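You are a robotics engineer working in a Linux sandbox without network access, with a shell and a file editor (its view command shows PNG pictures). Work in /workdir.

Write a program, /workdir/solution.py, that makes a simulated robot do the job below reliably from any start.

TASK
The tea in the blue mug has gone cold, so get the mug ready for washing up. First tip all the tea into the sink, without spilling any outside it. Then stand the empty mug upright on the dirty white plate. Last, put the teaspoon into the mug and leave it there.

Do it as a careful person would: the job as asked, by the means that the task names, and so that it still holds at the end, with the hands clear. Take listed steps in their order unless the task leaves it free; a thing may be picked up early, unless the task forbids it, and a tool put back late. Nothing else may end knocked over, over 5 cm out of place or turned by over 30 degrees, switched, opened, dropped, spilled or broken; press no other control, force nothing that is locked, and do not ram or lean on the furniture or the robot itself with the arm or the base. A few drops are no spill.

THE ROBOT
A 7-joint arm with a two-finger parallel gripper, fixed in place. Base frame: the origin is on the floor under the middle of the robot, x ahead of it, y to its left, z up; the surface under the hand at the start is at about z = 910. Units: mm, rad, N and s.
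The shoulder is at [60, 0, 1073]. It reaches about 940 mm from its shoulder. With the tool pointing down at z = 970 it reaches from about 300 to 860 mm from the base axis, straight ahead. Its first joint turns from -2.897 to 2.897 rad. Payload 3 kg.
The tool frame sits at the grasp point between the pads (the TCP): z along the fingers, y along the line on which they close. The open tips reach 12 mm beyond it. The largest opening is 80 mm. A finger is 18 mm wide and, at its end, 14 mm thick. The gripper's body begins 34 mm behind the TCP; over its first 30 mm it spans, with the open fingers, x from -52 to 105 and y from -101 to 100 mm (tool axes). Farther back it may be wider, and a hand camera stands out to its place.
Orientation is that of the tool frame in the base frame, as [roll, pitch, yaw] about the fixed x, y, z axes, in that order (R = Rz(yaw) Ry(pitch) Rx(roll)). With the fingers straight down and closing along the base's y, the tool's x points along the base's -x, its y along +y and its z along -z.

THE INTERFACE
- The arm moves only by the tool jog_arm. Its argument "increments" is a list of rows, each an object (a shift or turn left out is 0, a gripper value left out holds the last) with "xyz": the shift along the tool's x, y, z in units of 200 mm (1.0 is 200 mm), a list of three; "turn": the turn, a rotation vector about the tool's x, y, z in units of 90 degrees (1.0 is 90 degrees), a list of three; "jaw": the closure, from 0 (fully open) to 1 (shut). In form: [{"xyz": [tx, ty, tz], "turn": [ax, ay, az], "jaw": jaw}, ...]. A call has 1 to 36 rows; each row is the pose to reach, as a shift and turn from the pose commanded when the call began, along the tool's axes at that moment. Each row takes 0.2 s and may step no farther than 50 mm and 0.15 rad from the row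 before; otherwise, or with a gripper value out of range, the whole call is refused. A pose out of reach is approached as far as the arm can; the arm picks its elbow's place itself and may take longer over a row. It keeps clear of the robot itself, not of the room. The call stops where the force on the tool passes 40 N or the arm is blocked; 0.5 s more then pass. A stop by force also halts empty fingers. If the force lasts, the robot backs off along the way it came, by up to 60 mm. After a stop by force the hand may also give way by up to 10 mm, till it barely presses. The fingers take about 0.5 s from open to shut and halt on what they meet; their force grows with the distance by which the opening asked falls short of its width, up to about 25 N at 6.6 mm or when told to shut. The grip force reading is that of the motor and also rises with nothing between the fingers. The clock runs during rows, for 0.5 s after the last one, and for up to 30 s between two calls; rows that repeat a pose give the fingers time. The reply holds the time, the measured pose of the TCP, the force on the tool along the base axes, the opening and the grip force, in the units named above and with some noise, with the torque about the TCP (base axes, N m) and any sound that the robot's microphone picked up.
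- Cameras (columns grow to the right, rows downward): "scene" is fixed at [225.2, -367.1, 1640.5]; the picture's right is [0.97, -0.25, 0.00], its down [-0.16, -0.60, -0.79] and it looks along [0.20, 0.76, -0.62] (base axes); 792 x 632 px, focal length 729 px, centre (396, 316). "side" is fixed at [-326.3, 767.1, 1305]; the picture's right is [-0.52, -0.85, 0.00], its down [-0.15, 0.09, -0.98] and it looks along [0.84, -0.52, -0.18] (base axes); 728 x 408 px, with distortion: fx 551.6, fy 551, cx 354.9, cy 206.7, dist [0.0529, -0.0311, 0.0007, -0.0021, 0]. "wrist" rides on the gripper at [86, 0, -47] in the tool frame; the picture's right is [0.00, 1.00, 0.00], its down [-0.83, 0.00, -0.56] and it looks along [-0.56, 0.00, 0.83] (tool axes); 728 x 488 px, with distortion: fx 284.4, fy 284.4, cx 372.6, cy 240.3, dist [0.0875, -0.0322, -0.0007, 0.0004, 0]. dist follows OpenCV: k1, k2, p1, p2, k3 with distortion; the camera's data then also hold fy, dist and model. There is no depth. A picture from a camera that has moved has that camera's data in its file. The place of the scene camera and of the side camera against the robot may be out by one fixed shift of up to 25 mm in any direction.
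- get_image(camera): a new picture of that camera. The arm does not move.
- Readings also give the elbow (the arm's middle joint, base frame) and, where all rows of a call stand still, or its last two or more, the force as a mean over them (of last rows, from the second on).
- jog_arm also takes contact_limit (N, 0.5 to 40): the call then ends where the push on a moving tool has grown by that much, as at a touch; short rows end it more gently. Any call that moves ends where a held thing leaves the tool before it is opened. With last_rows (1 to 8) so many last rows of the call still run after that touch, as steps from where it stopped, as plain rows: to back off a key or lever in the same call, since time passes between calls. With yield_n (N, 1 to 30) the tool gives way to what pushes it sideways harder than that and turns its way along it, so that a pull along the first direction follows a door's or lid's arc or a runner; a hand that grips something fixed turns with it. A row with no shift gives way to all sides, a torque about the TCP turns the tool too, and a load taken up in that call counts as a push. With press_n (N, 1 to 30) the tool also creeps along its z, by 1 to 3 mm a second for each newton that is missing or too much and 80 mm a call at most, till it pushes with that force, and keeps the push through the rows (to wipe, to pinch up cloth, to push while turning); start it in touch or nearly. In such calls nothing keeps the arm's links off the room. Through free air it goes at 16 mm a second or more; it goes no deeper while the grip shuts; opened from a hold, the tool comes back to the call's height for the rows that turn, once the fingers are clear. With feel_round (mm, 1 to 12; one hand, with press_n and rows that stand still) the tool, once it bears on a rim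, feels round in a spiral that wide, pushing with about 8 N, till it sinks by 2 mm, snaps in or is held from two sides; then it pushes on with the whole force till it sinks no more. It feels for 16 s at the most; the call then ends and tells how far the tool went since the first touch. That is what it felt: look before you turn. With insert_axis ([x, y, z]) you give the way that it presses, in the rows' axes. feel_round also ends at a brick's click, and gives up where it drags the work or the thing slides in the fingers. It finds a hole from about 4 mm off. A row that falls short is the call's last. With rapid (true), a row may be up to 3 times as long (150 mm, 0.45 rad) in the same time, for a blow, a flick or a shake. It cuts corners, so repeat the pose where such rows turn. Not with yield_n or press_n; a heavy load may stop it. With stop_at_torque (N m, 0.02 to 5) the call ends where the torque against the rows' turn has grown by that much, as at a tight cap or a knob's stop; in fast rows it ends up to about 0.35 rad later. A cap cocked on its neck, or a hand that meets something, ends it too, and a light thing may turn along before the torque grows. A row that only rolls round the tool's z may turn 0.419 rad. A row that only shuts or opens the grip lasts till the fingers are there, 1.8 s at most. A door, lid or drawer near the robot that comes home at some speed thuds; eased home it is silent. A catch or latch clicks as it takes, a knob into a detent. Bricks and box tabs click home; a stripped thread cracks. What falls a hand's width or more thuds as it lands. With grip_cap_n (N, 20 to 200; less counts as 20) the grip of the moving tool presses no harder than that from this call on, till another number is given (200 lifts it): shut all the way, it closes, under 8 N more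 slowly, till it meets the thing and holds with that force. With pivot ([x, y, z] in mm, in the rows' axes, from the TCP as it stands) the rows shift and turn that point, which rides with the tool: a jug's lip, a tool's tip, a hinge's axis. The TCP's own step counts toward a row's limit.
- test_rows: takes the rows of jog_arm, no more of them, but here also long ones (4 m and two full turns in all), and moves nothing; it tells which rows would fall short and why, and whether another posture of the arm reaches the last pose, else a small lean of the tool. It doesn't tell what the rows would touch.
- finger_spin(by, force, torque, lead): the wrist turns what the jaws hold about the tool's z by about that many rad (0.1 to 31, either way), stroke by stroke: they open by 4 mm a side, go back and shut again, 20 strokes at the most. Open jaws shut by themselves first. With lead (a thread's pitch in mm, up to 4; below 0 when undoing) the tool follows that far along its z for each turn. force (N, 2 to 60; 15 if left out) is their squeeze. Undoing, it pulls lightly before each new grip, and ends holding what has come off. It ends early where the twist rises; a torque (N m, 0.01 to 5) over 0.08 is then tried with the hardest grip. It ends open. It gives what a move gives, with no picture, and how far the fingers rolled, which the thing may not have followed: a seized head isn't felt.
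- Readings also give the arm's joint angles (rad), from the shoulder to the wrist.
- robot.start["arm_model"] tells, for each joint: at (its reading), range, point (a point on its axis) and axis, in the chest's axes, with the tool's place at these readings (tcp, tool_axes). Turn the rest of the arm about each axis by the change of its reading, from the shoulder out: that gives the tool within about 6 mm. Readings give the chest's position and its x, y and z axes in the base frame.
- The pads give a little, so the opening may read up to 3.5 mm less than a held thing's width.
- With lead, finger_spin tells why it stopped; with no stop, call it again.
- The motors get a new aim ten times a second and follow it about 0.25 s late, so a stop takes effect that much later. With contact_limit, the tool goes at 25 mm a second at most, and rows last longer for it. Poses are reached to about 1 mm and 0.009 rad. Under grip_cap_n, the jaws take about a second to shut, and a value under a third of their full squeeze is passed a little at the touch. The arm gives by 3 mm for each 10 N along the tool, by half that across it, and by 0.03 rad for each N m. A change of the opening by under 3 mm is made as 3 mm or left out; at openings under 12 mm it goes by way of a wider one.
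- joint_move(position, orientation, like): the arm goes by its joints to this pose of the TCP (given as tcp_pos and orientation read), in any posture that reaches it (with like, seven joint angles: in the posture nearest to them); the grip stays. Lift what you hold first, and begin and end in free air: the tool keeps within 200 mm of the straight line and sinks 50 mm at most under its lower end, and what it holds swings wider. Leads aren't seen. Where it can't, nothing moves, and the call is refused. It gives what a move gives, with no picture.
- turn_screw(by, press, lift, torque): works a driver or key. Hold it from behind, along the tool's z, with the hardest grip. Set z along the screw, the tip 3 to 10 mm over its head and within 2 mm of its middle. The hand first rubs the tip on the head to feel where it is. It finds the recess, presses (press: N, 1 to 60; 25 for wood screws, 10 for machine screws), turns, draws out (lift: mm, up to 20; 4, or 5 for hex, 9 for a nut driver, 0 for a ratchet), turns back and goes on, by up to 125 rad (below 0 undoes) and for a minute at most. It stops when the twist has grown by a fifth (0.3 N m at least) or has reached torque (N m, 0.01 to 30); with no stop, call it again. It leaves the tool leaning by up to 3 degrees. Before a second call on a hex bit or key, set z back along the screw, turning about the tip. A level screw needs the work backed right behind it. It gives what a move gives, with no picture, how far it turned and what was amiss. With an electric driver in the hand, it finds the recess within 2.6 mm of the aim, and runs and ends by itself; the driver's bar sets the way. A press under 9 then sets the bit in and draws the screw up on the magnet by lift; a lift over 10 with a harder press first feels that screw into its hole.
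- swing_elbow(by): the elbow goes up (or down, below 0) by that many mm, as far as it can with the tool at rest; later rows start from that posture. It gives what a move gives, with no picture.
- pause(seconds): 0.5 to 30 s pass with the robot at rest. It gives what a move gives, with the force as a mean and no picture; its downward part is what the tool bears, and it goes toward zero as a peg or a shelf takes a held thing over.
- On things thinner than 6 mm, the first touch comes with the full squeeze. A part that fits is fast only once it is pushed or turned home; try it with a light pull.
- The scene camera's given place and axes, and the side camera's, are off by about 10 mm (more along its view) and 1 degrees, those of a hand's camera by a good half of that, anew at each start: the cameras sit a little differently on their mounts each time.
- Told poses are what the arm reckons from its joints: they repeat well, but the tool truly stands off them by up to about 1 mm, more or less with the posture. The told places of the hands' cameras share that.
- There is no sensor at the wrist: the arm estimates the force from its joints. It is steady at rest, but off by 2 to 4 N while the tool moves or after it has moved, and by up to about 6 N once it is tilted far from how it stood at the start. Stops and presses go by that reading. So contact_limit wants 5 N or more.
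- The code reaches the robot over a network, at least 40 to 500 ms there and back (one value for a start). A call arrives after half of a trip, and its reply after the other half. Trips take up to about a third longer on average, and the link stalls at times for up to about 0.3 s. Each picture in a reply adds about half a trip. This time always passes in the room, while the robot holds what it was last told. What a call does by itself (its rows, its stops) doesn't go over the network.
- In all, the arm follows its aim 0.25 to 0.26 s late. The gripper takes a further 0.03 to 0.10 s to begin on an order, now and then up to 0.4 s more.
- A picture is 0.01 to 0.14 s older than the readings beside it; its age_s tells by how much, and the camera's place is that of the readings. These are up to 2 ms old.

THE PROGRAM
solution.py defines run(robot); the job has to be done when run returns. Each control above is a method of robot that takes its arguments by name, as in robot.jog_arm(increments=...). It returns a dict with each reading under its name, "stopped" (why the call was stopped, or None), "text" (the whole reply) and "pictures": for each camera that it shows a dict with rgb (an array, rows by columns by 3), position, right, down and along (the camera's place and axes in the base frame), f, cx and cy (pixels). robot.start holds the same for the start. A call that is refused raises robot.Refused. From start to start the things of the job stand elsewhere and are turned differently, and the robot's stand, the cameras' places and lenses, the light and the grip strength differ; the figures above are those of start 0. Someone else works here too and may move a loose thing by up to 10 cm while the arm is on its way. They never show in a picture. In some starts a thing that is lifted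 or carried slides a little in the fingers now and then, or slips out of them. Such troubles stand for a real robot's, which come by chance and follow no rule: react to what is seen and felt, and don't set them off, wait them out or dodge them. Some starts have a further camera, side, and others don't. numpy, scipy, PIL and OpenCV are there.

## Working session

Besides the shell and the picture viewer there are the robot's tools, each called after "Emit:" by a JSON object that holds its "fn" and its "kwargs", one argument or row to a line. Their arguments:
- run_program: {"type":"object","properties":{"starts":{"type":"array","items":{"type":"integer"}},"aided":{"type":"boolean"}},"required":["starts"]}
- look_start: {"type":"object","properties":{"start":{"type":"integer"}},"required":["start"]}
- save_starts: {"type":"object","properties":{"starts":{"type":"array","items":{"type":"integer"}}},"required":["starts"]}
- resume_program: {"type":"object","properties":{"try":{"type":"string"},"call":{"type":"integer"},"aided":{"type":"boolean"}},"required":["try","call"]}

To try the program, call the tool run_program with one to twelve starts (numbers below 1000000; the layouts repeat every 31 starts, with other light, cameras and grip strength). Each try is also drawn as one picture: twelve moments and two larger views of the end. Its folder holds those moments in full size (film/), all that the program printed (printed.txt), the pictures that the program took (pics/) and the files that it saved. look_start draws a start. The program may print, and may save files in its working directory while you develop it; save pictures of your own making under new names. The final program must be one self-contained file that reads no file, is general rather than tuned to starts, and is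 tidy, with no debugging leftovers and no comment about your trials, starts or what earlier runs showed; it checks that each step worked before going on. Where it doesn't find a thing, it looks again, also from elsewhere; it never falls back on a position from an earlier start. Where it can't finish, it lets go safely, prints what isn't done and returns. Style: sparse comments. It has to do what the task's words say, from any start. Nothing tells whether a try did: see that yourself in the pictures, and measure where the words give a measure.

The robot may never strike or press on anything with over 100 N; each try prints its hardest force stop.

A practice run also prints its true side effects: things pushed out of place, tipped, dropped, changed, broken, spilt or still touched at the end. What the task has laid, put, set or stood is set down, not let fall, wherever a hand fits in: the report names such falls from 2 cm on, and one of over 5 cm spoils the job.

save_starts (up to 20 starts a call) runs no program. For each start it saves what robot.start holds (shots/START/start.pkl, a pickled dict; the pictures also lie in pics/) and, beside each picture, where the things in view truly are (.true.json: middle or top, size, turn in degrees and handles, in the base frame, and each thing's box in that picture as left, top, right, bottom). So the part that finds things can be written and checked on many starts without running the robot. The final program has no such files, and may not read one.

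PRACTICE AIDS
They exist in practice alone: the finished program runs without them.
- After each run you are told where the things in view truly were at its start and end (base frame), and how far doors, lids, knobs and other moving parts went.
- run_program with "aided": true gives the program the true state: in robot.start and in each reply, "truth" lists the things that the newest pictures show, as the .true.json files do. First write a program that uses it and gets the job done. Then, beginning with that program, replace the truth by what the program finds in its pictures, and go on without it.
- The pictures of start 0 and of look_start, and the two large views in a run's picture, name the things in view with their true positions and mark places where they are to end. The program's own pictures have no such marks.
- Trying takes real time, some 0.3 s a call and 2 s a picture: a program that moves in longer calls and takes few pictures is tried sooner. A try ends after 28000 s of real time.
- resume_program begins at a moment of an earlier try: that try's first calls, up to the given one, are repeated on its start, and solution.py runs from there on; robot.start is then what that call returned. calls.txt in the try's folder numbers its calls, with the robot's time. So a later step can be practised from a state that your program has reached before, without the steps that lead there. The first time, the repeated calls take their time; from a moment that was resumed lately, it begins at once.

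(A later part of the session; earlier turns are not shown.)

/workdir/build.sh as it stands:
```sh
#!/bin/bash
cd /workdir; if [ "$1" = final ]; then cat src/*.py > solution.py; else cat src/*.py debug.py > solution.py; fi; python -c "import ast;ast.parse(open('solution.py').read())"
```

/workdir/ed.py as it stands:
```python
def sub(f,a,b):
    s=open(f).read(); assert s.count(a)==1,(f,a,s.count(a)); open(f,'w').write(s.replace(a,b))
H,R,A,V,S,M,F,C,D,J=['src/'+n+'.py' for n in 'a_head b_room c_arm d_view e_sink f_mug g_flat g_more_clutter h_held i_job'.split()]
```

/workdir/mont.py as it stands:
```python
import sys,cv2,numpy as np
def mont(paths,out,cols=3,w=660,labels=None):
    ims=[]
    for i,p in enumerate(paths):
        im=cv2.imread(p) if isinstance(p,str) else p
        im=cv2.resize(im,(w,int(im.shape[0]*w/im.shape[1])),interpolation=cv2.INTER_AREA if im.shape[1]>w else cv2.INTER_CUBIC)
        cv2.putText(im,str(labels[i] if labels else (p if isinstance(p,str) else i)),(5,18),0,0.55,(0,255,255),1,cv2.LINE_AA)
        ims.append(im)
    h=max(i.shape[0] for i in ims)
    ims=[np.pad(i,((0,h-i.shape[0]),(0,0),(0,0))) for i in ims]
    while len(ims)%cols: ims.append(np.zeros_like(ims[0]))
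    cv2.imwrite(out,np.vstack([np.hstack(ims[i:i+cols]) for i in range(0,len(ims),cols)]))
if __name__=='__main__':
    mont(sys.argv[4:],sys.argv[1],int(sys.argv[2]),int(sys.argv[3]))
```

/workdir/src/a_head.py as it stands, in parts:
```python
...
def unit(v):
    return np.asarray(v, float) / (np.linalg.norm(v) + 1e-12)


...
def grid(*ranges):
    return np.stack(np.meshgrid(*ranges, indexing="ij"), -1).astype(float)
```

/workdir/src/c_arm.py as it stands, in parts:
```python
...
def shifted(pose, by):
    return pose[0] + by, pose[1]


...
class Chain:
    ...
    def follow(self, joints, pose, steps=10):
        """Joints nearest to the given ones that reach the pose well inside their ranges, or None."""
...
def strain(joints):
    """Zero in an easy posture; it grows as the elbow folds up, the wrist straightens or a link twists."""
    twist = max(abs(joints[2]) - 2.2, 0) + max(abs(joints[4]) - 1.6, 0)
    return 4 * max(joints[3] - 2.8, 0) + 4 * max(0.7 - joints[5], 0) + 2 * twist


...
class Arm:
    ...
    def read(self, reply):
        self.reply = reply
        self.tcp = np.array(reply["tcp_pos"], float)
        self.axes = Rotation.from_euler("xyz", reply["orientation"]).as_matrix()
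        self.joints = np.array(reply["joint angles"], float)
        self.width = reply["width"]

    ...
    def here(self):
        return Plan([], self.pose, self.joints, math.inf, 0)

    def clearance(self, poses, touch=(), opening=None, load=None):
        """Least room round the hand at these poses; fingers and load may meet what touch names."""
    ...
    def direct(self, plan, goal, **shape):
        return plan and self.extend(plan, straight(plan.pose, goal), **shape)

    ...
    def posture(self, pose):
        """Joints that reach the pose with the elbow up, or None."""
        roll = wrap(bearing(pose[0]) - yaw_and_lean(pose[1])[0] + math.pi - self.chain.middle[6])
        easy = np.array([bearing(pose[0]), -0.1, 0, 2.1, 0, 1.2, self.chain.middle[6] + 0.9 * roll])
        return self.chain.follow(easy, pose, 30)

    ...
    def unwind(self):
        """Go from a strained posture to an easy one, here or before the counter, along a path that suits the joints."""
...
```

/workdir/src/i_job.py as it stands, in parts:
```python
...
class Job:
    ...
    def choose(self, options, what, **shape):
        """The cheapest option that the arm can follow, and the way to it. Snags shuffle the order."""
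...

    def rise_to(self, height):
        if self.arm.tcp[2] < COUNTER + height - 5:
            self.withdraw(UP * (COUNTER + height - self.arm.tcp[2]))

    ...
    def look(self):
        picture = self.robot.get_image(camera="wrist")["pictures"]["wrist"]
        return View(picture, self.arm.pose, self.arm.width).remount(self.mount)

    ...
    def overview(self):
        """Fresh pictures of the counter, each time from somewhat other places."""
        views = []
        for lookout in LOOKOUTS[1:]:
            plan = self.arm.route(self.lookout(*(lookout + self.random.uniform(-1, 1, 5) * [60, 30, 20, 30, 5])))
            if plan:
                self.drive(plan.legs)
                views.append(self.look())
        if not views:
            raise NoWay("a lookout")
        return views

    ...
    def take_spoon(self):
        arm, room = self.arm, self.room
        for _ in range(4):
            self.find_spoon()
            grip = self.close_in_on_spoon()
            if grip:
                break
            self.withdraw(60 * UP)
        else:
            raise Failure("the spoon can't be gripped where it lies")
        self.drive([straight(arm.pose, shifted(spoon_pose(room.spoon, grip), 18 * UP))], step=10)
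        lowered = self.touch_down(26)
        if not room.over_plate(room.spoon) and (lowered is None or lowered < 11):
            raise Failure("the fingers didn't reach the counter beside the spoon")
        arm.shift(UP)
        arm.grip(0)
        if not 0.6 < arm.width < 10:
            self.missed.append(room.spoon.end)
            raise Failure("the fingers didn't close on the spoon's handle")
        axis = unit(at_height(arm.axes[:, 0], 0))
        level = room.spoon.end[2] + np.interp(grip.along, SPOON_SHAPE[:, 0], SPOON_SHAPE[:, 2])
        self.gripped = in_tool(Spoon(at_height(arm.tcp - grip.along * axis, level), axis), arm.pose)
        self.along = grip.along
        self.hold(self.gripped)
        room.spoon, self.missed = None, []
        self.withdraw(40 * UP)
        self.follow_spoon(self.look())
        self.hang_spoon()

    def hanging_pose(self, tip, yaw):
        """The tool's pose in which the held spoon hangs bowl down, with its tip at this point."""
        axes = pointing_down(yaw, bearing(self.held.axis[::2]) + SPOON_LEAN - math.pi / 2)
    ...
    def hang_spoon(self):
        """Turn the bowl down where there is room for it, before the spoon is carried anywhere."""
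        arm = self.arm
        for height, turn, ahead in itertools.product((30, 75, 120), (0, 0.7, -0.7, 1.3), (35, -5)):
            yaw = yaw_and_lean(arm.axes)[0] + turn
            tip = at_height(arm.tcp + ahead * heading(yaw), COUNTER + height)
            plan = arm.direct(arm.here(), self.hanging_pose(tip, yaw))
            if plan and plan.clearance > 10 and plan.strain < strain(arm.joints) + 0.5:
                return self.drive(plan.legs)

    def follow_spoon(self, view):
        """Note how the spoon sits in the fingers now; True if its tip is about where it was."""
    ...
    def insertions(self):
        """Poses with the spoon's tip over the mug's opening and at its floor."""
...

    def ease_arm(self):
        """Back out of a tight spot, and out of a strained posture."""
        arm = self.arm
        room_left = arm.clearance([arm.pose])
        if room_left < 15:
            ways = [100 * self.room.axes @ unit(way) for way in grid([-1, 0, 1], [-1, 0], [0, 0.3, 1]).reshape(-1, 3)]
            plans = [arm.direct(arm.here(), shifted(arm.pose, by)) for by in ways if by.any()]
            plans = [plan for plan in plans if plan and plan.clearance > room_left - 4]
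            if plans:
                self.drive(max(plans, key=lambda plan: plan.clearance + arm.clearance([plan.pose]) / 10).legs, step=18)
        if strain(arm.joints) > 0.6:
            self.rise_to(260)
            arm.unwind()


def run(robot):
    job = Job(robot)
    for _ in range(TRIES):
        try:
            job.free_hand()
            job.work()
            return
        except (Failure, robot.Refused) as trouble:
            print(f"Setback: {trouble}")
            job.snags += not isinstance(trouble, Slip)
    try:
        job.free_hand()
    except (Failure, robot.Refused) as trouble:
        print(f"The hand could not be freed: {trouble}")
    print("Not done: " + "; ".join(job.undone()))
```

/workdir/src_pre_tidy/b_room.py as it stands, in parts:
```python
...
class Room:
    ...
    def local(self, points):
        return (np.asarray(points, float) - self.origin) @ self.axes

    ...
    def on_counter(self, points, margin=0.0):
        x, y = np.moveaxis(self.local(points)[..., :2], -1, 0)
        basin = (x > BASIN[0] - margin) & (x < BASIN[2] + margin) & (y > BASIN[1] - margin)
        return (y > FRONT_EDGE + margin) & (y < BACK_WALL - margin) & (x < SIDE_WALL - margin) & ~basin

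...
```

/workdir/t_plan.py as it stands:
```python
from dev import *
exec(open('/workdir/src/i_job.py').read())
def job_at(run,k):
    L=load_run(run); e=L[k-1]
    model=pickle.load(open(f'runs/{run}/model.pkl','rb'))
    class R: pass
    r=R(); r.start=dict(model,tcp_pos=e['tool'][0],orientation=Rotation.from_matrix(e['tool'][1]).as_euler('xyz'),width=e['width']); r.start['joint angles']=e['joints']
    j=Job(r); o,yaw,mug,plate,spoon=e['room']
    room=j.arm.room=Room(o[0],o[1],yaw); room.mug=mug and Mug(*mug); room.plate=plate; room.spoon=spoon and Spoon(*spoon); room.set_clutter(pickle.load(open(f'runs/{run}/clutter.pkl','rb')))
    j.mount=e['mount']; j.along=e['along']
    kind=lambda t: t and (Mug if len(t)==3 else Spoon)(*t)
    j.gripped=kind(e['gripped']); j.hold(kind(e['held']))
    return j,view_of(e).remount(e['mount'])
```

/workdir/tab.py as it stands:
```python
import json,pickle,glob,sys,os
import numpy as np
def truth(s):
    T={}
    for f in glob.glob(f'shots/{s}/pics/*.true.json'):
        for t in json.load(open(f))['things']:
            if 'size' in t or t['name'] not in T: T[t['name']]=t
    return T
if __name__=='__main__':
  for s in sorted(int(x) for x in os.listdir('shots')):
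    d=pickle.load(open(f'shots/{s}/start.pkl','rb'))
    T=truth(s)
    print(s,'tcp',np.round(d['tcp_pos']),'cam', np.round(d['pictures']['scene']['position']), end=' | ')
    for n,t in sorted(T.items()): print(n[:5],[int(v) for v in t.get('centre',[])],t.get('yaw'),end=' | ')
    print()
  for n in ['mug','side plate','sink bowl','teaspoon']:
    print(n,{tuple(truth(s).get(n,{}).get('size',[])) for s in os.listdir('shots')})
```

```bash
cd /workdir && cut -c1-150 runs/037_start154/trace.txt | sed -n '/take_spoon t/,$p' | grep -v "standing_mug\|find_plate"
```

```text
26 take_spoon t 137.1
26 find_spoon t 137.1
26    choose a view from above n=51 cost 0.0 legs 2 clear 16 strain 0.0  1s
27     find_spoons [523.4 469.3 910. ] -42 0.77; [588.8 410.3 910. ] 135 0.26;
27  FAIL in choose no clear way to the spoon tcp [335.2  39.2 162.3] w 22.4
27 draw_out_spoon t 147.0
27    choose the spoon n=357 cost -2.5 legs 1 clear 33 strain 0.0  0s
27    touch_down 33.10000000000002 z 934.5 9s
27 find_spoon t 161.4
27    choose a view from above n=62 cost 0.0 legs 1 clear 17 strain 0.0  0s
28     find_spoons [511.8 409.2 910. ] -42 0.78; [588.4 373.  910. ] 168 0.18;
28    choose the spoon n=18 cost 1.2 legs 1 clear 25 strain 0.0 SpoonGrip(along=42, pitch=25, opening=32) 0s
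29     find_spoons [513.6 405.4 910. ] -42 0.74; [443.7 283.3 910. ] 42 0.26;
30     find_spoons [513.6 405.4 910. ] -42 0.71; [505.5 345.9 910. ] 45 0.23;
30    touch_down 18.100000000000023 z 925.5 5s
31     held_spoon [-0.6  3.4  1. ] 0.35 w5.9
31 put_in_spoon t 192.6
31    choose the mug's opening n=21 cost 0.6 legs 2 clear 24 strain 0.0  0s
32     held_spoon [-3.8 12.5  5.7] 0.54 w1.1
32    choose the mug's opening n=22 cost 0.4 legs 1 clear 24 strain 0.0  0s
33     held_spoon [-13.9  12.8  23.7] 0.68 w1.1
33    choose the mug's opening n=18 cost 0.4 legs 1 clear 21 strain 0.0  0s
34     held_spoon [-3.8 12.5  5.7] 0.55 w1.1
34    choose the mug's opening n=22 cost 0.4 legs 1 clear 24 strain 0.0  0s
34    SHORT {'step': 36} goal [ 604.   184.3 1131.5] tcp [ 604.6  184.1 1131.5] [0.2, -0.09, -0.02, 2.15, 0.84, 0.93, -1.61] | joints allow a turn abo
34  FAIL in put_in_spoon the spoon left the fingers tcp [ 564.7 -130.9  221.5] w 0.0
34 free_hand t 206.3
34 inspect t 206.3
34    choose a view from above n=68 cost 0.2 legs 1 clear 54 strain 0.0  0s
35     leaning_spoon 0.10
35 take_spoon t 210.5
35 find_spoon t 210.5
35    choose a view from above n=52 cost 0.0 legs 1 clear 34 strain 0.0  0s
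36     find_spoons [667.7 245.9 910. ] -138 0.49; [690.8 178.2 910. ] -111 0.33;
36    choose a view from above n=60 cost 0.0 legs 1 clear 33 strain 0.0  0s
37     find_spoons [667.  244.5 910. ] -135 0.38; [691.5 178.2 910. ] -111 0.26;
37 overview t 216.2
40     find_spoons [671.5 249.3 910. ] -135 0.19; [631.5 541.8 910. ] -96 0.17;
40    choose the spoon n=12 cost 0.7 legs 2 clear 28 strain 0.0 SpoonGrip(along=42, pitch=25, opening=32) 1s
40    choose a lookout n=1 cost 0.0 legs 2 clear 30 strain 0.0  0s
40    touch_down None z 932.4 4s
41     held_spoon [3.2 0.  7. ] 0.37 w7.0
41 put_in_spoon t 257.8
41  FAIL in choose no clear way to the mug's opening tcp [566.7 -15.8  64. ] w 7.0
41  FAIL in put_in_spoon no clear way to the mug's opening tcp [566.7 -15.8  64. ] w 7.0
41 free_hand t 257.8
41    SHORT {'step': 18} goal [ 618.7  331.9 1002.7] tcp [663.3 287.7 983.8] [0.37, 0.78, 0.2, 1.1, -0.25, 1.7, -0.23] | joints allow a turn about the
41  FAIL in free_hand the spoon left the fingers tcp [533.7 -15.9  73.8] w 0.0
41 free_hand t 263.9
41 inspect t 265.8
41    choose a view from above n=68 cost 0.4 legs 1 clear 22 strain 0.0  0s
42     leaning_spoon 0.10
42 take_spoon t 269.8
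42 find_spoon t 269.8
42    choose a view from above n=61 cost 0.1 legs 1 clear 27 strain 0.0  0s
43     find_spoons [662.7 246.8 910. ] -129 0.43; [691.4 184.7 910. ] -108 0.23;
43 overview t 272.4
46     find_spoons [666.2 639.6 910. ] -120 0.24; [678.6 464.3 910. ] 156 0.22;
46  FAIL in choose no clear way to a view from above tcp [ 557.9 -218.4  267.7] w 0.0
46    choose a view from above n=23 cost 0.8 legs 2 clear 31 strain 0.0  0s
47     find_spoons [660.9 240.7 910. ] -129 0.28; [594.4 250.2 910. ] -6 0.24;
47  FAIL in choose no clear way to a view from above tcp [381.5 110.7 161. ] w 0.0
47    choose a view from above n=72 cost 0.2 legs 1 clear 32 strain 0.0  0s
48     find_spoons [334.1 371.6 910. ] -150 0.25; [265.  341.5 910. ] 27 0.19;
48    choose the spoon n=14 cost 1.3 legs 1 clear 28 strain 0.0 SpoonGrip(along=42, pitch=25, opening=32) 0s
48    choose a lookout n=1 cost 0.0 legs 1 clear 29 strain 0.0  0s
48    touch_down None z 933.3 5s
49     held_spoon [ 1.4  0.  10.2] 0.37 w7.0
49 put_in_spoon t 338.6
49  FAIL in choose no clear way to the mug's opening tcp [559.  -16.6  64.3] w 7.0
49  FAIL in put_in_spoon no clear way to the mug's opening tcp [559.  -16.6  64.3] w 7.0
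49 free_hand t 338.6
49 lay_spoon t 345.6
49    choose a bare spot n=338 cost 0.3 legs 1 clear 43 strain 0.0  0s
49    touch_down 34.89999999999998 z 935.5 6s
49 inspect t 356.7
49    choose a view from above n=68 cost 0.5 legs 1 clear 35 strain 0.0  0s
50     leaning_spoon 0.14
50 take_spoon t 360.0
50 find_spoon t 360.0
50    choose a view from above n=60 cost 0.3 legs 2 clear 32 strain 0.0  0s
51     find_spoons [605.9 339.4 910. ] -150 0.62; [561.1 257.1 910. ] -174 0.33;
51    choose the spoon n=12 cost 0.9 legs 1 clear 27 strain 0.0 SpoonGrip(along=42, pitch=25, opening=32) 0s
52     find_spoons [600.9 336.5 910. ] -150 0.58; [532.  280.9 910. ] 45 0.34;
53     find_spoons [603.7 339.4 910. ] -147 0.59; [532.  280.9 910. ] 45 0.25;
53    touch_down 17.699999999999932 z 925.7 4s
54     held_spoon [ 5.8  1.8 -3.7] 0.42 w6.8
54 put_in_spoon t 395.5
54    choose the mug's opening n=22 cost 0.6 legs 2 clear 23 strain 0.0  0s
55     held_spoon [ 4.5  0.  -0.4] 0.39 w6.8
55     rim_match 0.7792278311707274
55 inspect t 409.6
55    choose a view from above n=59 cost 0.6 legs 1 clear 30 strain 0.0  0s
56     leaning_spoon 1.00
```

```bash
cd /workdir && cp -r src src_v37 && cat > /tmp/e.py <<'EOF'
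import sys; sys.path.insert(0,'/workdir')
from ed import *
sub(J, '''        self.follow_spoon(self.look())
        self.hang_spoon()
''', '''        self.follow_spoon(self.look())
        if not self.hang_spoon():
            self.back_out()
            self.hang_spoon()
''')
sub(J, '''        """Turn the bowl down where there is room for it, before the spoon is carried anywhere."""''',
       '''        """Turn the bowl down before the spoon is carried anywhere; False if there is no room for that here."""''')
sub(J, '''                return self.drive(plan.legs)

    def follow_spoon''', '''                self.drive(plan.legs)
                return True
        return False

    def follow_spoon''')
s=open(J).read()
i=s.index('    def ease_arm(self):'); j=s.index('def run(robot):')
s=s[:i]+'''    def ease_arm(self):
        """Get out of a tight spot, and out of a strained posture."""
        self.back_out()
        if strain(self.arm.joints) > 0.6:
            self.rise_to(260)
            self.arm.unwind()


'''+s[j:]
open(J,'w').write(s)
sub(J, '''    def rise_to(self, height):''', '''    def back_out(self):
        """Where the hand is close to something, move it into the open; a held thing stays over the counter."""
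        arm, room = self.arm, self.room
        room_left = arm.clearance([arm.pose])
        if room_left > 15:
            return
        ways = [100 * room.axes @ unit(way) for way in grid([-1, 0, 1], [-1, 0], [0, 0.3, 1]).reshape(-1, 3)]
        ways = [by for by in ways if by.any() and (self.held is None or room.on_counter(arm.tcp + by, 40))]
        plans = [arm.direct(arm.here(), shifted(arm.pose, by)) for by in ways]
        plans = [plan for plan in plans if plan and plan.clearance > room_left - 4]
        if plans:
            self.drive(max(plans, key=lambda plan: plan.clearance + arm.clearance([plan.pose]) / 10).legs, step=18)

    def rise_to(self, height):''')
EOF
python /tmp/e.py; awk 'length>120 {print FILENAME":"FNR": "$0}' src/*.py; ./build.sh; cat > /tmp/t1.py <<'EOF'
import sys; sys.path.insert(0,'/workdir')
from t_plan import *
for k in (41,49):
    job,view=job_at('037_start154',k); arm=job.arm
    def drive(legs,**kw):
        for leg in legs:
            for u in np.linspace(0,1,20): arm.joints=arm.chain.follow(arm.joints,leg(u))
        arm.tcp,arm.axes=legs[-1](1); print('  drove to',job.room.local(arm.tcp).round(),'clear',round(arm.clearance([arm.pose])))
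    job.drive=drive
    print(k,'clear',arm.clearance([arm.pose]),job.hang_spoon())
    job.back_out(); print(job.hang_spoon())
    o,p=job.choose(job.insertions(), "the mug's opening", touch=("mug", "plate", "counter")); print(o.cost,p.clearance)
EOF
python /tmp/t1.py
```

```text
41 clear 4.939405430823115 False
  drove to [471. -16.  93.] clear 58
  drove to [447.  13. 123.] clear 29
True
0.4229372130238931 24.215956926362878
49 clear 5.45577500808443 False
  drove to [463. -17.  93.] clear 57
  drove to [437.   9. 123.] clear 29
True
0.42757318031207603 24.215990190145476
```

```bash
cd /workdir && ./build.sh final && wc -l solution.py && grep -n "#" solution.py | grep -v -- "# ----" ; grep -n "print\|open(\|pickle\|truth\|import " solution.py; python -m pyflakes solution.py 2>&1 | head; python -c "import solution; print(solution.run)"; md5sum solution.py
```

```text
1916 solution.py
19:# Sizes of the things, in mm.
24:# From the handle's end: distance, half width and height as it lies.
29:# The fitted kitchen, from the middle of the sink: x to the right, y to the back, z above the counter.
50:# foot: middle of the base; axis: toward the opening; ear: toward the handle.
52:# end: end of the handle; axis: toward the bowl.
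221:# Along the forearm and along the wrist's pitch axis, from the wrist; then the radius.
813:        # edges: strength times exp(2i * direction); busy: sharp, or unlike what lies round it.
1094:# Where the hand stops to look round: place in the kitchen, the way it looks and its pitch.
1096:# Where the lip is kept over the basin, and the way that the tea runs.
1100:# How much higher a spoon lies that has fallen onto the plate, and how far from the plate the mug is out of the way.
1104:# A pose to go to, poses to follow in straight lines from there, and what the caller wants to know of it.
2:import contextlib
3:import copy
4:import itertools
5:import math
6:from collections import namedtuple
8:import cv2
9:import numpy as np
10:from scipy import ndimage
11:from scipy.optimize import least_squares
12:from scipy.spatial import cKDTree
13:from scipy.spatial.transform import Rotation
1910:            print(f"Setback: {trouble}")
1915:        print(f"The hand could not be freed: {trouble}")
1916:    print("Not done: " + "; ".join(job.undone()))
python3.13: No module named pyflakes
<function run at 0x7f7662bce8e0>
0401bb9474e066e8df362d7bcfc779c9  solution.py
```

Emit:
{"fn": "run_program", "kwargs": {
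  "starts": [158,159,160,161,162,163,164,165,166,167,168,169],
  "aided": false
}}

```text
start 158: the program ran to its end; ended at 202 s after 97 calls; force stops 0; side effects: none; picture: runs/038_start158/film.png
truly, at the start (base frame, mm): mug middle [305.0, 301.0, 957.0], turned -127.0 degrees; sink bowl middle [222.0, 673.0, 752.0], turned -45.0 degrees; side plate middle [503.0, 129.0, 920.0], turned 43.0 degrees; teaspoon middle [385.0, 228.0, 917.0], turned -143.0 degrees; tap spout middle [332.0, 783.0, 1182.0], turned to 0.0 degrees (shut 0.0, open 60.0); soap pump middle [559.0, 595.0, 1037.0], slid to -0.0 (shut 0.0, open 13.0)
truly, at the end (base frame, mm): mug middle [521.0, 135.0, 964.0], turned 32.0 degrees; sink bowl middle [222.0, 673.0, 752.0], turned -45.0 degrees; side plate middle [503.0, 129.0, 920.0], turned 43.0 degrees; teaspoon middle [512.0, 142.0, 985.0], turned -107.0 degrees; steel milk jug middle [595.0, -69.0, 965.0], turned -145.0 degrees; lid middle [796.0, 103.0, 1111.0], turned -40.0 degrees; long life milk carton middle [796.0, 103.0, 1011.0], turned -40.0 degrees; dish brush middle [636.0, 424.0, 930.0], turned 135.0 degrees; lid middle [796.0, 358.0, 1017.0], turned -45.0 degrees
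truly, parts that move: tap spout turns from 0 (shut) to 60 (open) degrees: 0 at the start, 0 to 0 on the way, 0 at the end; soap pump slides from 0 (shut) to 13 (open) mm: -0 at the start, -0 to -0 on the way, -0 at the end; tap lever turns from 0 (shut) to 40 (open) degrees: 0 at the start, 0 to 0 on the way, 0 at the end

start 159: the program ran to its end; ended at 1207 s after 242 calls; force stops 0; side effects: none; picture: runs/038_start159/film.png
truly, at the start (base frame, mm): mug middle [408.0, 377.0, 957.0], turned 45.0 degrees; sink bowl middle [257.0, 637.0, 752.0], turned -45.0 degrees; side plate middle [477.0, 146.0, 920.0], turned 85.0 degrees; teaspoon middle [651.0, 228.0, 917.0], turned -35.0 degrees; soap pump middle [594.0, 559.0, 1037.0], slid to -0.0 (shut 0.0, open 13.0); tap spout middle [367.0, 747.0, 1182.0], turned to 0.0 degrees (shut 0.0, open 60.0); dish brush middle [672.0, 389.0, 930.0], turned 135.0 degrees; washing-up liquid middle [740.0, 471.0, 1022.0], turned -35.0 degrees
truly, at the end (base frame, mm): mug middle [408.0, 377.0, 957.0], turned 45.0 degrees; sink bowl middle [257.0, 637.0, 752.0], turned -45.0 degrees; side plate middle [477.0, 146.0, 920.0], turned 85.0 degrees; teaspoon middle [651.0, 228.0, 917.0], turned -35.0 degrees; soap pump middle [594.0, 559.0, 1037.0], slid to -0.0 (shut 0.0, open 13.0); tap spout middle [367.0, 747.0, 1182.0], turned to 0.0 degrees (shut 0.0, open 60.0); dish brush middle [672.0, 389.0, 930.0], turned 135.0 degrees; washing-up liquid middle [740.0, 471.0, 1022.0], turned -35.0 degrees
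truly, parts that move: soap pump slides from 0 (shut) to 13 (open) mm: -0 at the start, -0 to -0 on the way, -0 at the end; tap spout turns from 0 (shut) to 60 (open) degrees: 0 at the start, 0 to 0 on the way, 0 at the end
Setback: the sink is not found
Setback: the sink is not found
Setback: the sink is not found
Setback: the sink is not found
Setback: the sink is not found
Setback: the sink is not found
Setback: the sink is not found
Setback: the sink is not found
Setback: the sink is not found
Setback: the sink is not found
Setback: the sink is not found
Setback: the sink is not found
Setback: the sink is not found
Setback: the sink is not found
Setback: the sink is not found
Setback: the sink is not found
Setback: the sink is not found
Setback: the sink is not found
Setback: the sink is not found
Setback: the sink is not found
Setback: the sink is not found
Setback: the sink is not found
Setback: the sink is not found
Setback: the sink is not found
Setback: the sink is not found
Setback: the sink is not found
Setback: the sink is not found
Setback: the sink is not found
Setback: the sink is not found
Setback: the sink is not found
Not done: the tea is not poured out; the mug is not on the plate; the spoon is not in the mug

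start 160: the program ran to its end; ended at 227 s after 105 calls; force stops 0; side effects: none; picture: runs/038_start160/film.png
truly, at the start (base frame, mm): mug middle [454.0, 353.0, 957.0], turned -60.0 degrees; sink bowl middle [257.0, 708.0, 752.0], turned -45.0 degrees; side plate middle [556.0, 170.0, 920.0], turned -132.0 degrees; teaspoon middle [651.0, 349.0, 917.0], turned -57.0 degrees; steel milk jug middle [714.0, 2.0, 965.0], turned -145.0 degrees
truly, at the end (base frame, mm): mug middle [573.0, 164.0, 964.0], turned -20.0 degrees; sink bowl middle [257.0, 708.0, 752.0], turned -45.0 degrees; side plate middle [556.0, 170.0, 920.0], turned -132.0 degrees; teaspoon middle [557.0, 187.0, 985.0], turned -91.0 degrees; lid middle [832.0, 138.0, 1111.0], turned -40.0 degrees; steel milk jug middle [714.0, 2.0, 965.0], turned -145.0 degrees; long life milk carton middle [832.0, 138.0, 1011.0], turned -40.0 degrees; lid middle [832.0, 393.0, 1017.0], turned -45.0 degrees; dish brush middle [672.0, 459.0, 930.0], turned 135.0 degrees; tea tin middle [832.0, 393.0, 966.0], turned -45.0 degrees
truly, parts that move: tap spout turns from 0 (shut) to 60 (open) degrees: 0 at the start, 0 to 0 on the way, 0 at the end; soap pump slides from 0 (shut) to 13 (open) mm: -0 at the start, -0 to -0 on the way, -0 at the end; tap lever turns from 0 (shut) to 40 (open) degrees: 0 at the start, 0 to 0 on the way, 0 at the end
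Setback: the mug slid in the fingers

start 161: the program ran to its end; ended at 203 s after 88 calls; force stops 0; side effects: none; picture: runs/038_start161/film.png
truly, at the start (base frame, mm): mug middle [162.0, -416.0, 957.0], turned -128.0 degrees; sink bowl middle [708.0, -257.0, 752.0], turned -135.0 degrees; side plate middle [227.0, -618.0, 920.0], turned -119.0 degrees; teaspoon middle [430.0, -519.0, 917.0], turned 129.0 degrees
truly, at the end (base frame, mm): mug middle [235.0, -636.0, 964.0], turned -77.0 degrees; sink bowl middle [708.0, -257.0, 752.0], turned -135.0 degrees; side plate middle [227.0, -618.0, 920.0], turned -119.0 degrees; teaspoon middle [246.0, -627.0, 985.0], turned 149.0 degrees; lid middle [139.0, -831.0, 1111.0], turned -130.0 degrees; steel milk jug middle [1.0, -665.0, 965.0], turned 125.0 degrees; long life milk carton middle [139.0, -831.0, 1011.0], turned -130.0 degrees; lid middle [393.0, -831.0, 1017.0], turned -135.0 degrees; tea tin middle [393.0, -831.0, 966.0], turned -135.0 degrees; dish brush middle [460.0, -672.0, 930.0], turned 45.0 degrees; washing-up liquid middle [542.0, -739.0, 1022.0], turned -125.0 degrees
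truly, parts that move: tap spout turns from 0 (shut) to 60 (open) degrees: 0 at the start, 0 to 0 on the way, 0 at the end; soap pump slides from 0 (shut) to 13 (open) mm: -0 at the start, -0 to -0 on the way, -0 at the end; tap lever turns from 0 (shut) to 40 (open) degrees: 0 at the start, 0 to 0 on the way, 0 at the end

start 162: the program ran to its end; ended at 226 s after 100 calls; force stops 0; side effects: none; picture: runs/038_start162/film.png
truly, at the start (base frame, mm): mug middle [373.0, 228.0, 957.0], turned -22.0 degrees; sink bowl middle [257.0, 637.0, 752.0], turned -45.0 degrees; side plate middle [549.0, 66.0, 920.0], turned 90.0 degrees; teaspoon middle [580.0, 344.0, 917.0], turned 166.0 degrees; soap pump middle [594.0, 559.0, 1037.0], slid to -0.0 (shut 0.0, open 13.0); dish brush middle [672.0, 389.0, 930.0], turned 135.0 degrees
truly, at the end (base frame, mm): mug middle [567.0, 65.0, 964.0], turned -12.0 degrees; sink bowl middle [257.0, 637.0, 752.0], turned -45.0 degrees; side plate middle [549.0, 66.0, 920.0], turned 90.0 degrees; teaspoon middle [556.0, 84.0, 984.0], turned -106.0 degrees; lid middle [832.0, 68.0, 1111.0], turned -40.0 degrees; steel milk jug middle [735.0, -90.0, 965.0], turned -145.0 degrees; long life milk carton middle [832.0, 68.0, 1011.0], turned -40.0 degrees
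truly, parts that move: soap pump slides from 0 (shut) to 13 (open) mm: -0 at the start, -0 to -0 on the way, -0 at the end; tap spout turns from 0 (shut) to 60 (open) degrees: 0 at the start, 0 to 0 on the way, 0 at the end; tap lever turns from 0 (shut) to 40 (open) degrees: 0 at the start, 0 to 0 on the way, 0 at the end

start 163: the program ran to its end; ended at 218 s after 101 calls; force stops 0; side effects: none; picture: runs/038_start163/film.png
truly, at the start (base frame, mm): mug middle [403.0, 212.0, 957.0], turned 179.0 degrees; sink bowl middle [293.0, 673.0, 752.0], turned -45.0 degrees; side plate middle [633.0, 168.0, 920.0], turned 45.0 degrees; teaspoon middle [612.0, 429.0, 917.0], turned -54.0 degrees; soap pump middle [630.0, 595.0, 1037.0], slid to -0.0 (shut 0.0, open 13.0); tap spout middle [403.0, 783.0, 1182.0], turned to 0.0 degrees (shut 0.0, open 60.0)
truly, at the end (base frame, mm): mug middle [650.0, 173.0, 964.0], turned 21.0 degrees; sink bowl middle [293.0, 673.0, 752.0], turned -45.0 degrees; side plate middle [633.0, 168.0, 920.0], turned 45.0 degrees; teaspoon middle [644.0, 184.0, 986.0], turned -120.0 degrees; lid middle [867.0, 103.0, 1111.0], turned -40.0 degrees; steel milk jug middle [747.0, -31.0, 965.0], turned -145.0 degrees; long life milk carton middle [867.0, 103.0, 1011.0], turned -40.0 degrees; lid middle [867.0, 358.0, 1017.0], turned -45.0 degrees; tea tin middle [867.0, 358.0, 966.0], turned -45.0 degrees; dish brush middle [707.0, 424.0, 930.0], turned 135.0 degrees
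truly, parts that move: soap pump slides from 0 (shut) to 13 (open) mm: -0 at the start, -0 to -0 on the way, -0 at the end; tap spout turns from 0 (shut) to 60 (open) degrees: 0 at the start, 0 to 0 on the way, 0 at the end; tap lever turns from 0 (shut) to 40 (open) degrees: 0 at the start, 0 to 0 on the way, 0 at the end

start 164: the program ran to its end; ended at 215 s after 85 calls; force stops 0; side effects: none; picture: runs/038_start164/film.png
truly, at the start (base frame, mm): mug middle [221.0, 300.0, 957.0], turned 10.0 degrees; sink bowl middle [187.0, 708.0, 752.0], turned -45.0 degrees; side plate middle [401.0, 180.0, 920.0], turned 149.0 degrees; teaspoon middle [575.0, 310.0, 917.0], turned -5.0 degrees; lid middle [761.0, 138.0, 1111.0], turned -40.0 degrees; long life milk carton middle [761.0, 138.0, 1011.0], turned -40.0 degrees; steel milk jug middle [567.0, -27.0, 965.0], turned -145.0 degrees; lid middle [761.0, 393.0, 1017.0], turned -45.0 degrees
truly, at the end (base frame, mm): mug middle [388.0, 192.0, 964.0], turned 131.0 degrees; sink bowl middle [187.0, 708.0, 752.0], turned -45.0 degrees; side plate middle [401.0, 180.0, 920.0], turned 149.0 degrees; teaspoon middle [400.0, 197.0, 985.0], turned -90.0 degrees; steel milk jug middle [567.0, -27.0, 965.0], turned -145.0 degrees; lid middle [761.0, 138.0, 1111.0], turned -40.0 degrees; long life milk carton middle [761.0, 138.0, 1011.0], turned -40.0 degrees
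truly, parts that move: tap spout turns from 0 (shut) to 60 (open) degrees: 0 at the start, 0 to 0 on the way, 0 at the end; soap pump slides from 0 (shut) to 13 (open) mm: -0 at the start, -0 to -0 on the way, -0 at the end; tap lever turns from 0 (shut) to 40 (open) degrees: 0 at the start, 0 to 0 on the way, 0 at the end

start 165: the program ran to its end; ended at 260 s after 120 calls; force stops 0; side effects: none; picture: runs/038_start165/film.png
truly, at the start (base frame, mm): mug middle [384.0, 394.0, 957.0], turned -163.0 degrees; sink bowl middle [222.0, 673.0, 752.0], turned -45.0 degrees; side plate middle [613.0, 173.0, 920.0], turned 38.0 degrees; teaspoon middle [442.0, 289.0, 917.0], turned 30.0 degrees
truly, at the end (base frame, mm): mug middle [630.0, 173.0, 964.0], turned 8.0 degrees; sink bowl middle [222.0, 673.0, 752.0], turned -45.0 degrees; side plate middle [613.0, 173.0, 920.0], turned 38.0 degrees; teaspoon middle [619.0, 190.0, 986.0], turned -105.0 degrees; lid middle [796.0, 103.0, 1111.0], turned -40.0 degrees; long life milk carton middle [796.0, 103.0, 1011.0], turned -40.0 degrees; steel milk jug middle [690.0, -45.0, 965.0], turned -145.0 degrees; lid middle [796.0, 358.0, 1017.0], turned -45.0 degrees; tea tin middle [796.0, 358.0, 966.0], turned -45.0 degrees; dish brush middle [636.0, 424.0, 930.0], turned 135.0 degrees
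truly, parts that move: tap spout turns from 0 (shut) to 60 (open) degrees: 0 at the start, 0 to 0 on the way, 0 at the end; soap pump slides from 0 (shut) to 13 (open) mm: -0 at the start, -0 to -0 on the way, -0 at the end; tap lever turns from 0 (shut) to 40 (open) degrees: 0 at the start, 0 to 0 on the way, 0 at the end
Setback: the spoon left the fingers

start 166: the program ran to its end; ended at 258 s after 121 calls; force stops 0; side effects: none; picture: runs/038_start166/film.png
truly, at the start (base frame, mm): mug middle [298.0, 323.0, 957.0], turned 148.0 degrees; sink bowl middle [222.0, 673.0, 752.0], turned -45.0 degrees; side plate middle [444.0, 187.0, 920.0], turned 130.0 degrees; teaspoon middle [482.0, 390.0, 917.0], turned -26.0 degrees
truly, at the end (base frame, mm): mug middle [464.0, 189.0, 964.0], turned -4.0 degrees; sink bowl middle [222.0, 673.0, 752.0], turned -45.0 degrees; side plate middle [444.0, 187.0, 920.0], turned 130.0 degrees; teaspoon middle [445.0, 209.0, 986.0], turned -96.0 degrees; steel milk jug middle [606.0, -59.0, 965.0], turned -145.0 degrees; lid middle [796.0, 103.0, 1111.0], turned -40.0 degrees; dish brush middle [636.0, 424.0, 930.0], turned 135.0 degrees; long life milk carton middle [796.0, 103.0, 1011.0], turned -40.0 degrees
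truly, parts that move: tap spout turns from 0 (shut) to 60 (open) degrees: 0 at the start, 0 to 0 on the way, 0 at the end; soap pump slides from 0 (shut) to 13 (open) mm: -0 at the start, -0 to -0 on the way, -0 at the end; tap lever turns from 0 (shut) to 40 (open) degrees: 0 at the start, 0 to 0 on the way, 0 at the end
Setback: the mug slid in the fingers

start 167: the program ran to its end; ended at 258 s after 105 calls; force stops 0; side effects: none; picture: runs/038_start167/film.png
truly, at the start (base frame, mm): mug middle [293.0, 297.0, 957.0], turned 132.0 degrees; sink bowl middle [186.0, 708.0, 752.0], turned -45.0 degrees; side plate middle [566.0, 247.0, 920.0], turned -148.0 degrees; teaspoon middle [472.0, 596.0, 917.0], turned -140.0 degrees; lid middle [761.0, 139.0, 1111.0], turned -40.0 degrees
truly, at the end (base frame, mm): mug middle [582.0, 252.0, 964.0], turned 12.0 degrees; sink bowl middle [186.0, 708.0, 752.0], turned -45.0 degrees; side plate middle [566.0, 247.0, 920.0], turned -148.0 degrees; teaspoon middle [561.0, 258.0, 982.0], turned -78.0 degrees; lid middle [761.0, 139.0, 1111.0], turned -40.0 degrees; steel milk jug middle [592.0, -2.0, 965.0], turned -145.0 degrees; long life milk carton middle [761.0, 139.0, 1011.0], turned -40.0 degrees; lid middle [761.0, 393.0, 1017.0], turned -45.0 degrees; dish brush middle [601.0, 460.0, 930.0], turned 135.0 degrees; tea tin middle [761.0, 393.0, 966.0], turned -45.0 degrees; washing-up liquid middle [669.0, 542.0, 1022.0], turned -35.0 degrees; soap pump middle [524.0, 630.0, 1037.0], slid to -0.0 (shut 0.0, open 13.0)
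truly, parts that move: tap spout turns from 0 (shut) to 60 (open) degrees: 0 at the start, 0 to 0 on the way, 0 at the end; soap pump slides from 0 (shut) to 13 (open) mm: -0 at the start, -0 to -0 on the way, -0 at the end; tap lever turns from 0 (shut) to 40 (open) degrees: 0 at the start, 0 to 0 on the way, 0 at the end

start 168: the program ran to its end; ended at 213 s after 91 calls; force stops 0; side effects: none; picture: runs/038_start168/film.png
truly, at the start (base frame, mm): mug middle [278.0, 259.0, 957.0], turned -15.0 degrees; sink bowl middle [222.0, 673.0, 752.0], turned -45.0 degrees; side plate middle [504.0, 162.0, 920.0], turned 71.0 degrees; teaspoon middle [552.0, 378.0, 917.0], turned 124.0 degrees; tap spout middle [332.0, 783.0, 1182.0], turned to 0.0 degrees (shut 0.0, open 60.0); soap pump middle [559.0, 595.0, 1037.0], slid to -0.0 (shut 0.0, open 13.0)
truly, at the end (base frame, mm): mug middle [524.0, 156.0, 964.0], turned -22.0 degrees; sink bowl middle [222.0, 673.0, 752.0], turned -45.0 degrees; side plate middle [504.0, 162.0, 920.0], turned 71.0 degrees; teaspoon middle [522.0, 150.0, 986.0], turned 135.0 degrees; steel milk jug middle [697.0, 32.0, 965.0], turned -145.0 degrees; lid middle [796.0, 103.0, 1111.0], turned -40.0 degrees; long life milk carton middle [796.0, 103.0, 1011.0], turned -40.0 degrees; lid middle [796.0, 358.0, 1017.0], turned -45.0 degrees; dish brush middle [636.0, 424.0, 930.0], turned 135.0 degrees; tea tin middle [796.0, 358.0, 966.0], turned -45.0 degrees; washing-up liquid middle [704.0, 506.0, 1022.0], turned -35.0 degrees; soap pump middle [559.0, 595.0, 1037.0], slid to -0.0 (shut 0.0, open 13.0)
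truly, parts that move: tap spout turns from 0 (shut) to 60 (open) degrees: 0 at the start, 0 to 0 on the way, 0 at the end; soap pump slides from 0 (shut) to 13 (open) mm: -0 at the start, -0 to -0 on the way, -0 at the end; tap lever turns from 0 (shut) to 40 (open) degrees: 0 at the start, 0 to 0 on the way, 0 at the end

start 169: the program ran to its end; ended at 302 s after 155 calls; force stops 0; side effects: none; picture: runs/038_start169/film.png
truly, at the start (base frame, mm): mug middle [596.0, 398.0, 957.0], turned 117.0 degrees; sink bowl middle [328.0, 637.0, 752.0], turned -45.0 degrees; side plate middle [499.0, 165.0, 920.0], turned -42.0 degrees; teaspoon middle [432.0, 337.0, 917.0], turned 19.0 degrees; tap spout middle [438.0, 747.0, 1182.0], turned to 0.0 degrees (shut 0.0, open 60.0)
truly, at the end (base frame, mm): mug middle [518.0, 176.0, 964.0], turned 37.0 degrees; sink bowl middle [328.0, 637.0, 752.0], turned -45.0 degrees; side plate middle [499.0, 165.0, 920.0], turned -42.0 degrees; teaspoon middle [501.0, 184.0, 986.0], turned -94.0 degrees; steel milk jug middle [740.0, -66.0, 965.0], turned -145.0 degrees; dish brush middle [743.0, 389.0, 930.0], turned 135.0 degrees
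truly, parts that move: tap spout turns from 0 (shut) to 60 (open) degrees: 0 at the start, 0 to 0 on the way, 0 at the end; soap pump slides from 0 (shut) to 13 (open) mm: -0 at the start, -0 to -0 on the way, -0 at the end; tap lever turns from 0 (shut) to 40 (open) degrees: 0 at the start, 0 to 0 on the way, 0 at the end
Setback: the mug slid in the fingers
Setback: the mug slid in the fingers
Setback: the spoon left the fingers
```

```bash
cd /workdir && ls runs/038_start159 runs/038_start159/pics | head -40; head -16 runs/038_start159/calls.txt | cut -c1-200; cat dev.py | head -50
```

```text
runs/038_start159:
calls.txt
film
film.png
pics
printed.txt
solution.py

runs/038_start159/pics:
000_scene.json
000_scene.png
000_side.json
000_side.png
000_wrist.json
000_wrist.png
002_wrist.json
002_wrist.png
004_wrist.json
004_wrist.png
010_wrist.json
010_wrist.png
011_wrist.json
011_wrist.png
013_wrist.json
013_wrist.png
015_wrist.json
015_wrist.png
018_wrist.json
018_wrist.png
019_wrist.json
019_wrist.png
023_wrist.json
023_wrist.png
024_wrist.json
024_wrist.png
025_wrist.json
025_wrist.png
027_wrist.json
027_wrist.png
030_wrist.json
1 2.4 s jog_arm
2 6.8 s get_image
3 10.1 s get_image
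4 20.9 s jog_arm
5 27.0 s jog_arm
6 29.8 s jog_arm
7 30.3 s get_image
8 34.1 s get_image
9 46.8 s get_image
10 51.1 s get_image
11 56.6 s jog_arm
12 61.5 s get_image
13 64.7 s get_image
14 69.9 s jog_arm
15 70.4 s get_image
16 73.6 s get_image
import glob,pickle,json,os,time,sys
exec(''.join(open(f).read() for f in sorted(glob.glob('/workdir/src/[a-h]_*.py'))))
from tab import truth
from mont import mont
np.set_printoptions(precision=1,suppress=True,linewidth=170)
def start_views(s):
    d=pickle.load(open(f'/workdir/shots/{s}/start.pkl','rb'))
    tool=(np.array(d['tcp_pos']),Rotation.from_euler('xyz',d['orientation']).as_matrix())
    return {k:View(p,tool if k=='wrist' else None,d['width']) for k,p in d['pictures'].items()}
def true_room(s):
    t=truth(s)['sink bowl']; return Room(t['centre'][0],t['centre'][1],t['yaw']*DEG)
def load_run(run):
    """list of dict(tag,view,truth,...)"""
    log=pickle.load(open(f'/workdir/runs/{run}/log.pkl','rb'))
    files=sorted(f for f in glob.glob(f'/workdir/runs/{run}/pics/*.png') if not os.path.basename(f).startswith('000'))
    assert len(files)==len(log),(run,len(files),len(log))
    for e,f in zip(log,files):
        e['file']=f; e['run']=run
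    return log
def view_of(e):
    p=json.load(open(e['file'][:-4]+'.json')); p['rgb']=cv2.imread(e['file'])[:,:,::-1]
    return View(p,e['tool'] if e['cam']=='wrist' else None,e['width'])
def room_of(run): return true_room(int(run.split('start')[1])%31)
def thing(e,name):
    room=room_of(e['run'])
    for t in e['truth'] or []:
        if t['name']==name and (name!='mug' or room.local(t['centre'])[0]>-260): return t
def runs(*prefixes): return [os.path.basename(r) for p in prefixes for r in sorted(glob.glob(f'/workdir/runs/{p}_start*')) if os.path.exists(r+'/log.pkl')]
def true_mug(e):
    m=thing(e,'mug')
    if not m: return None
    u=heading(m['yaw']*DEG); return Mug(np.array(m['centre'])-19*u-UP*47.4,UP,u)
```

View /workdir/runs/038_start159/film.png

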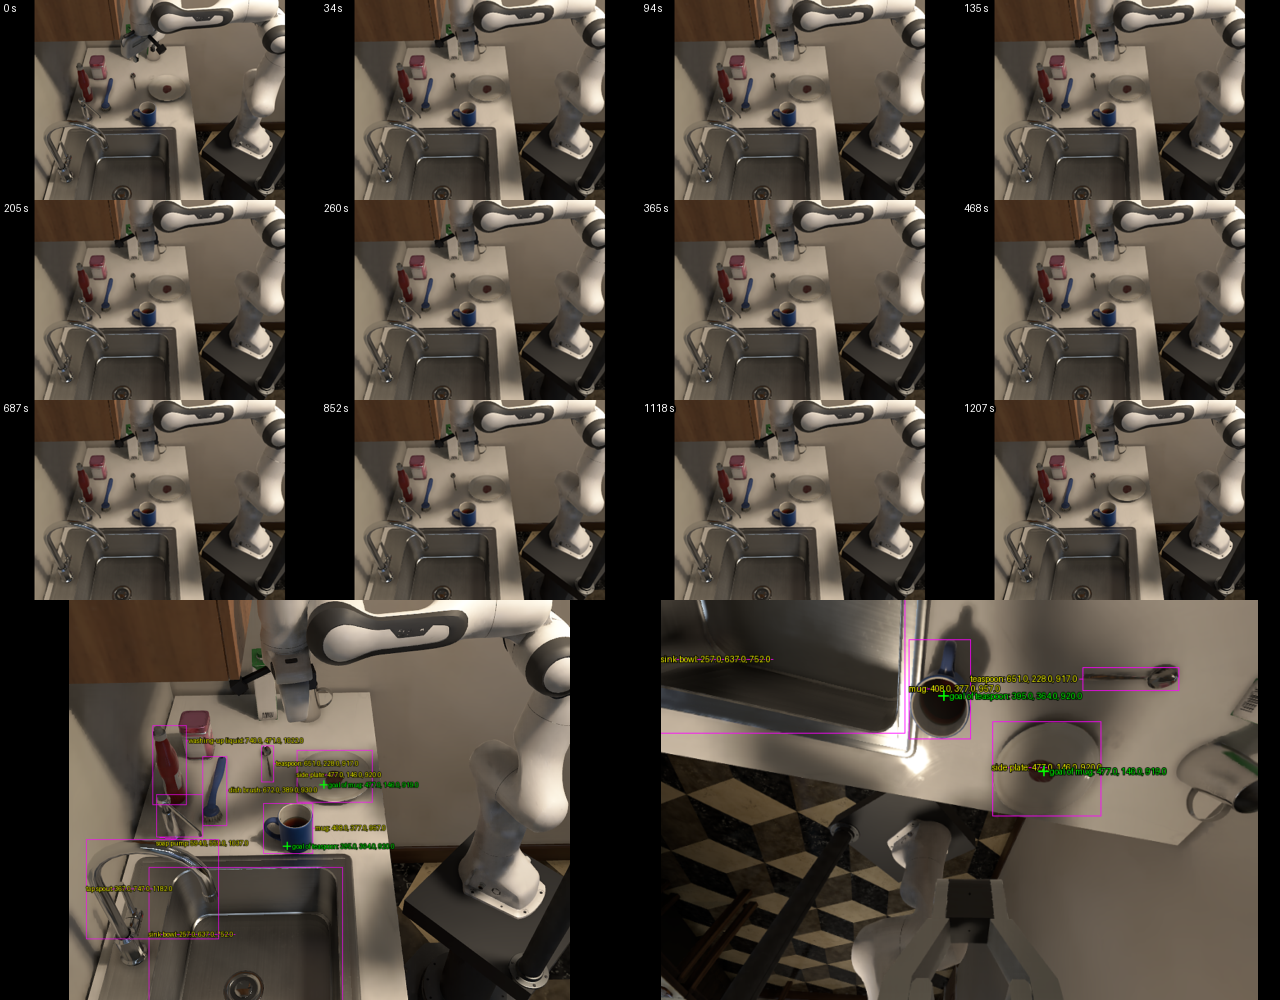

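Emit:
{"fn": "save_starts", "kwargs": {
  "starts": [159]
}}

```text
shots/159: start.pkl, pics/000_scene.true.json, pics/000_wrist.true.json, pics/000_side.true.json
```

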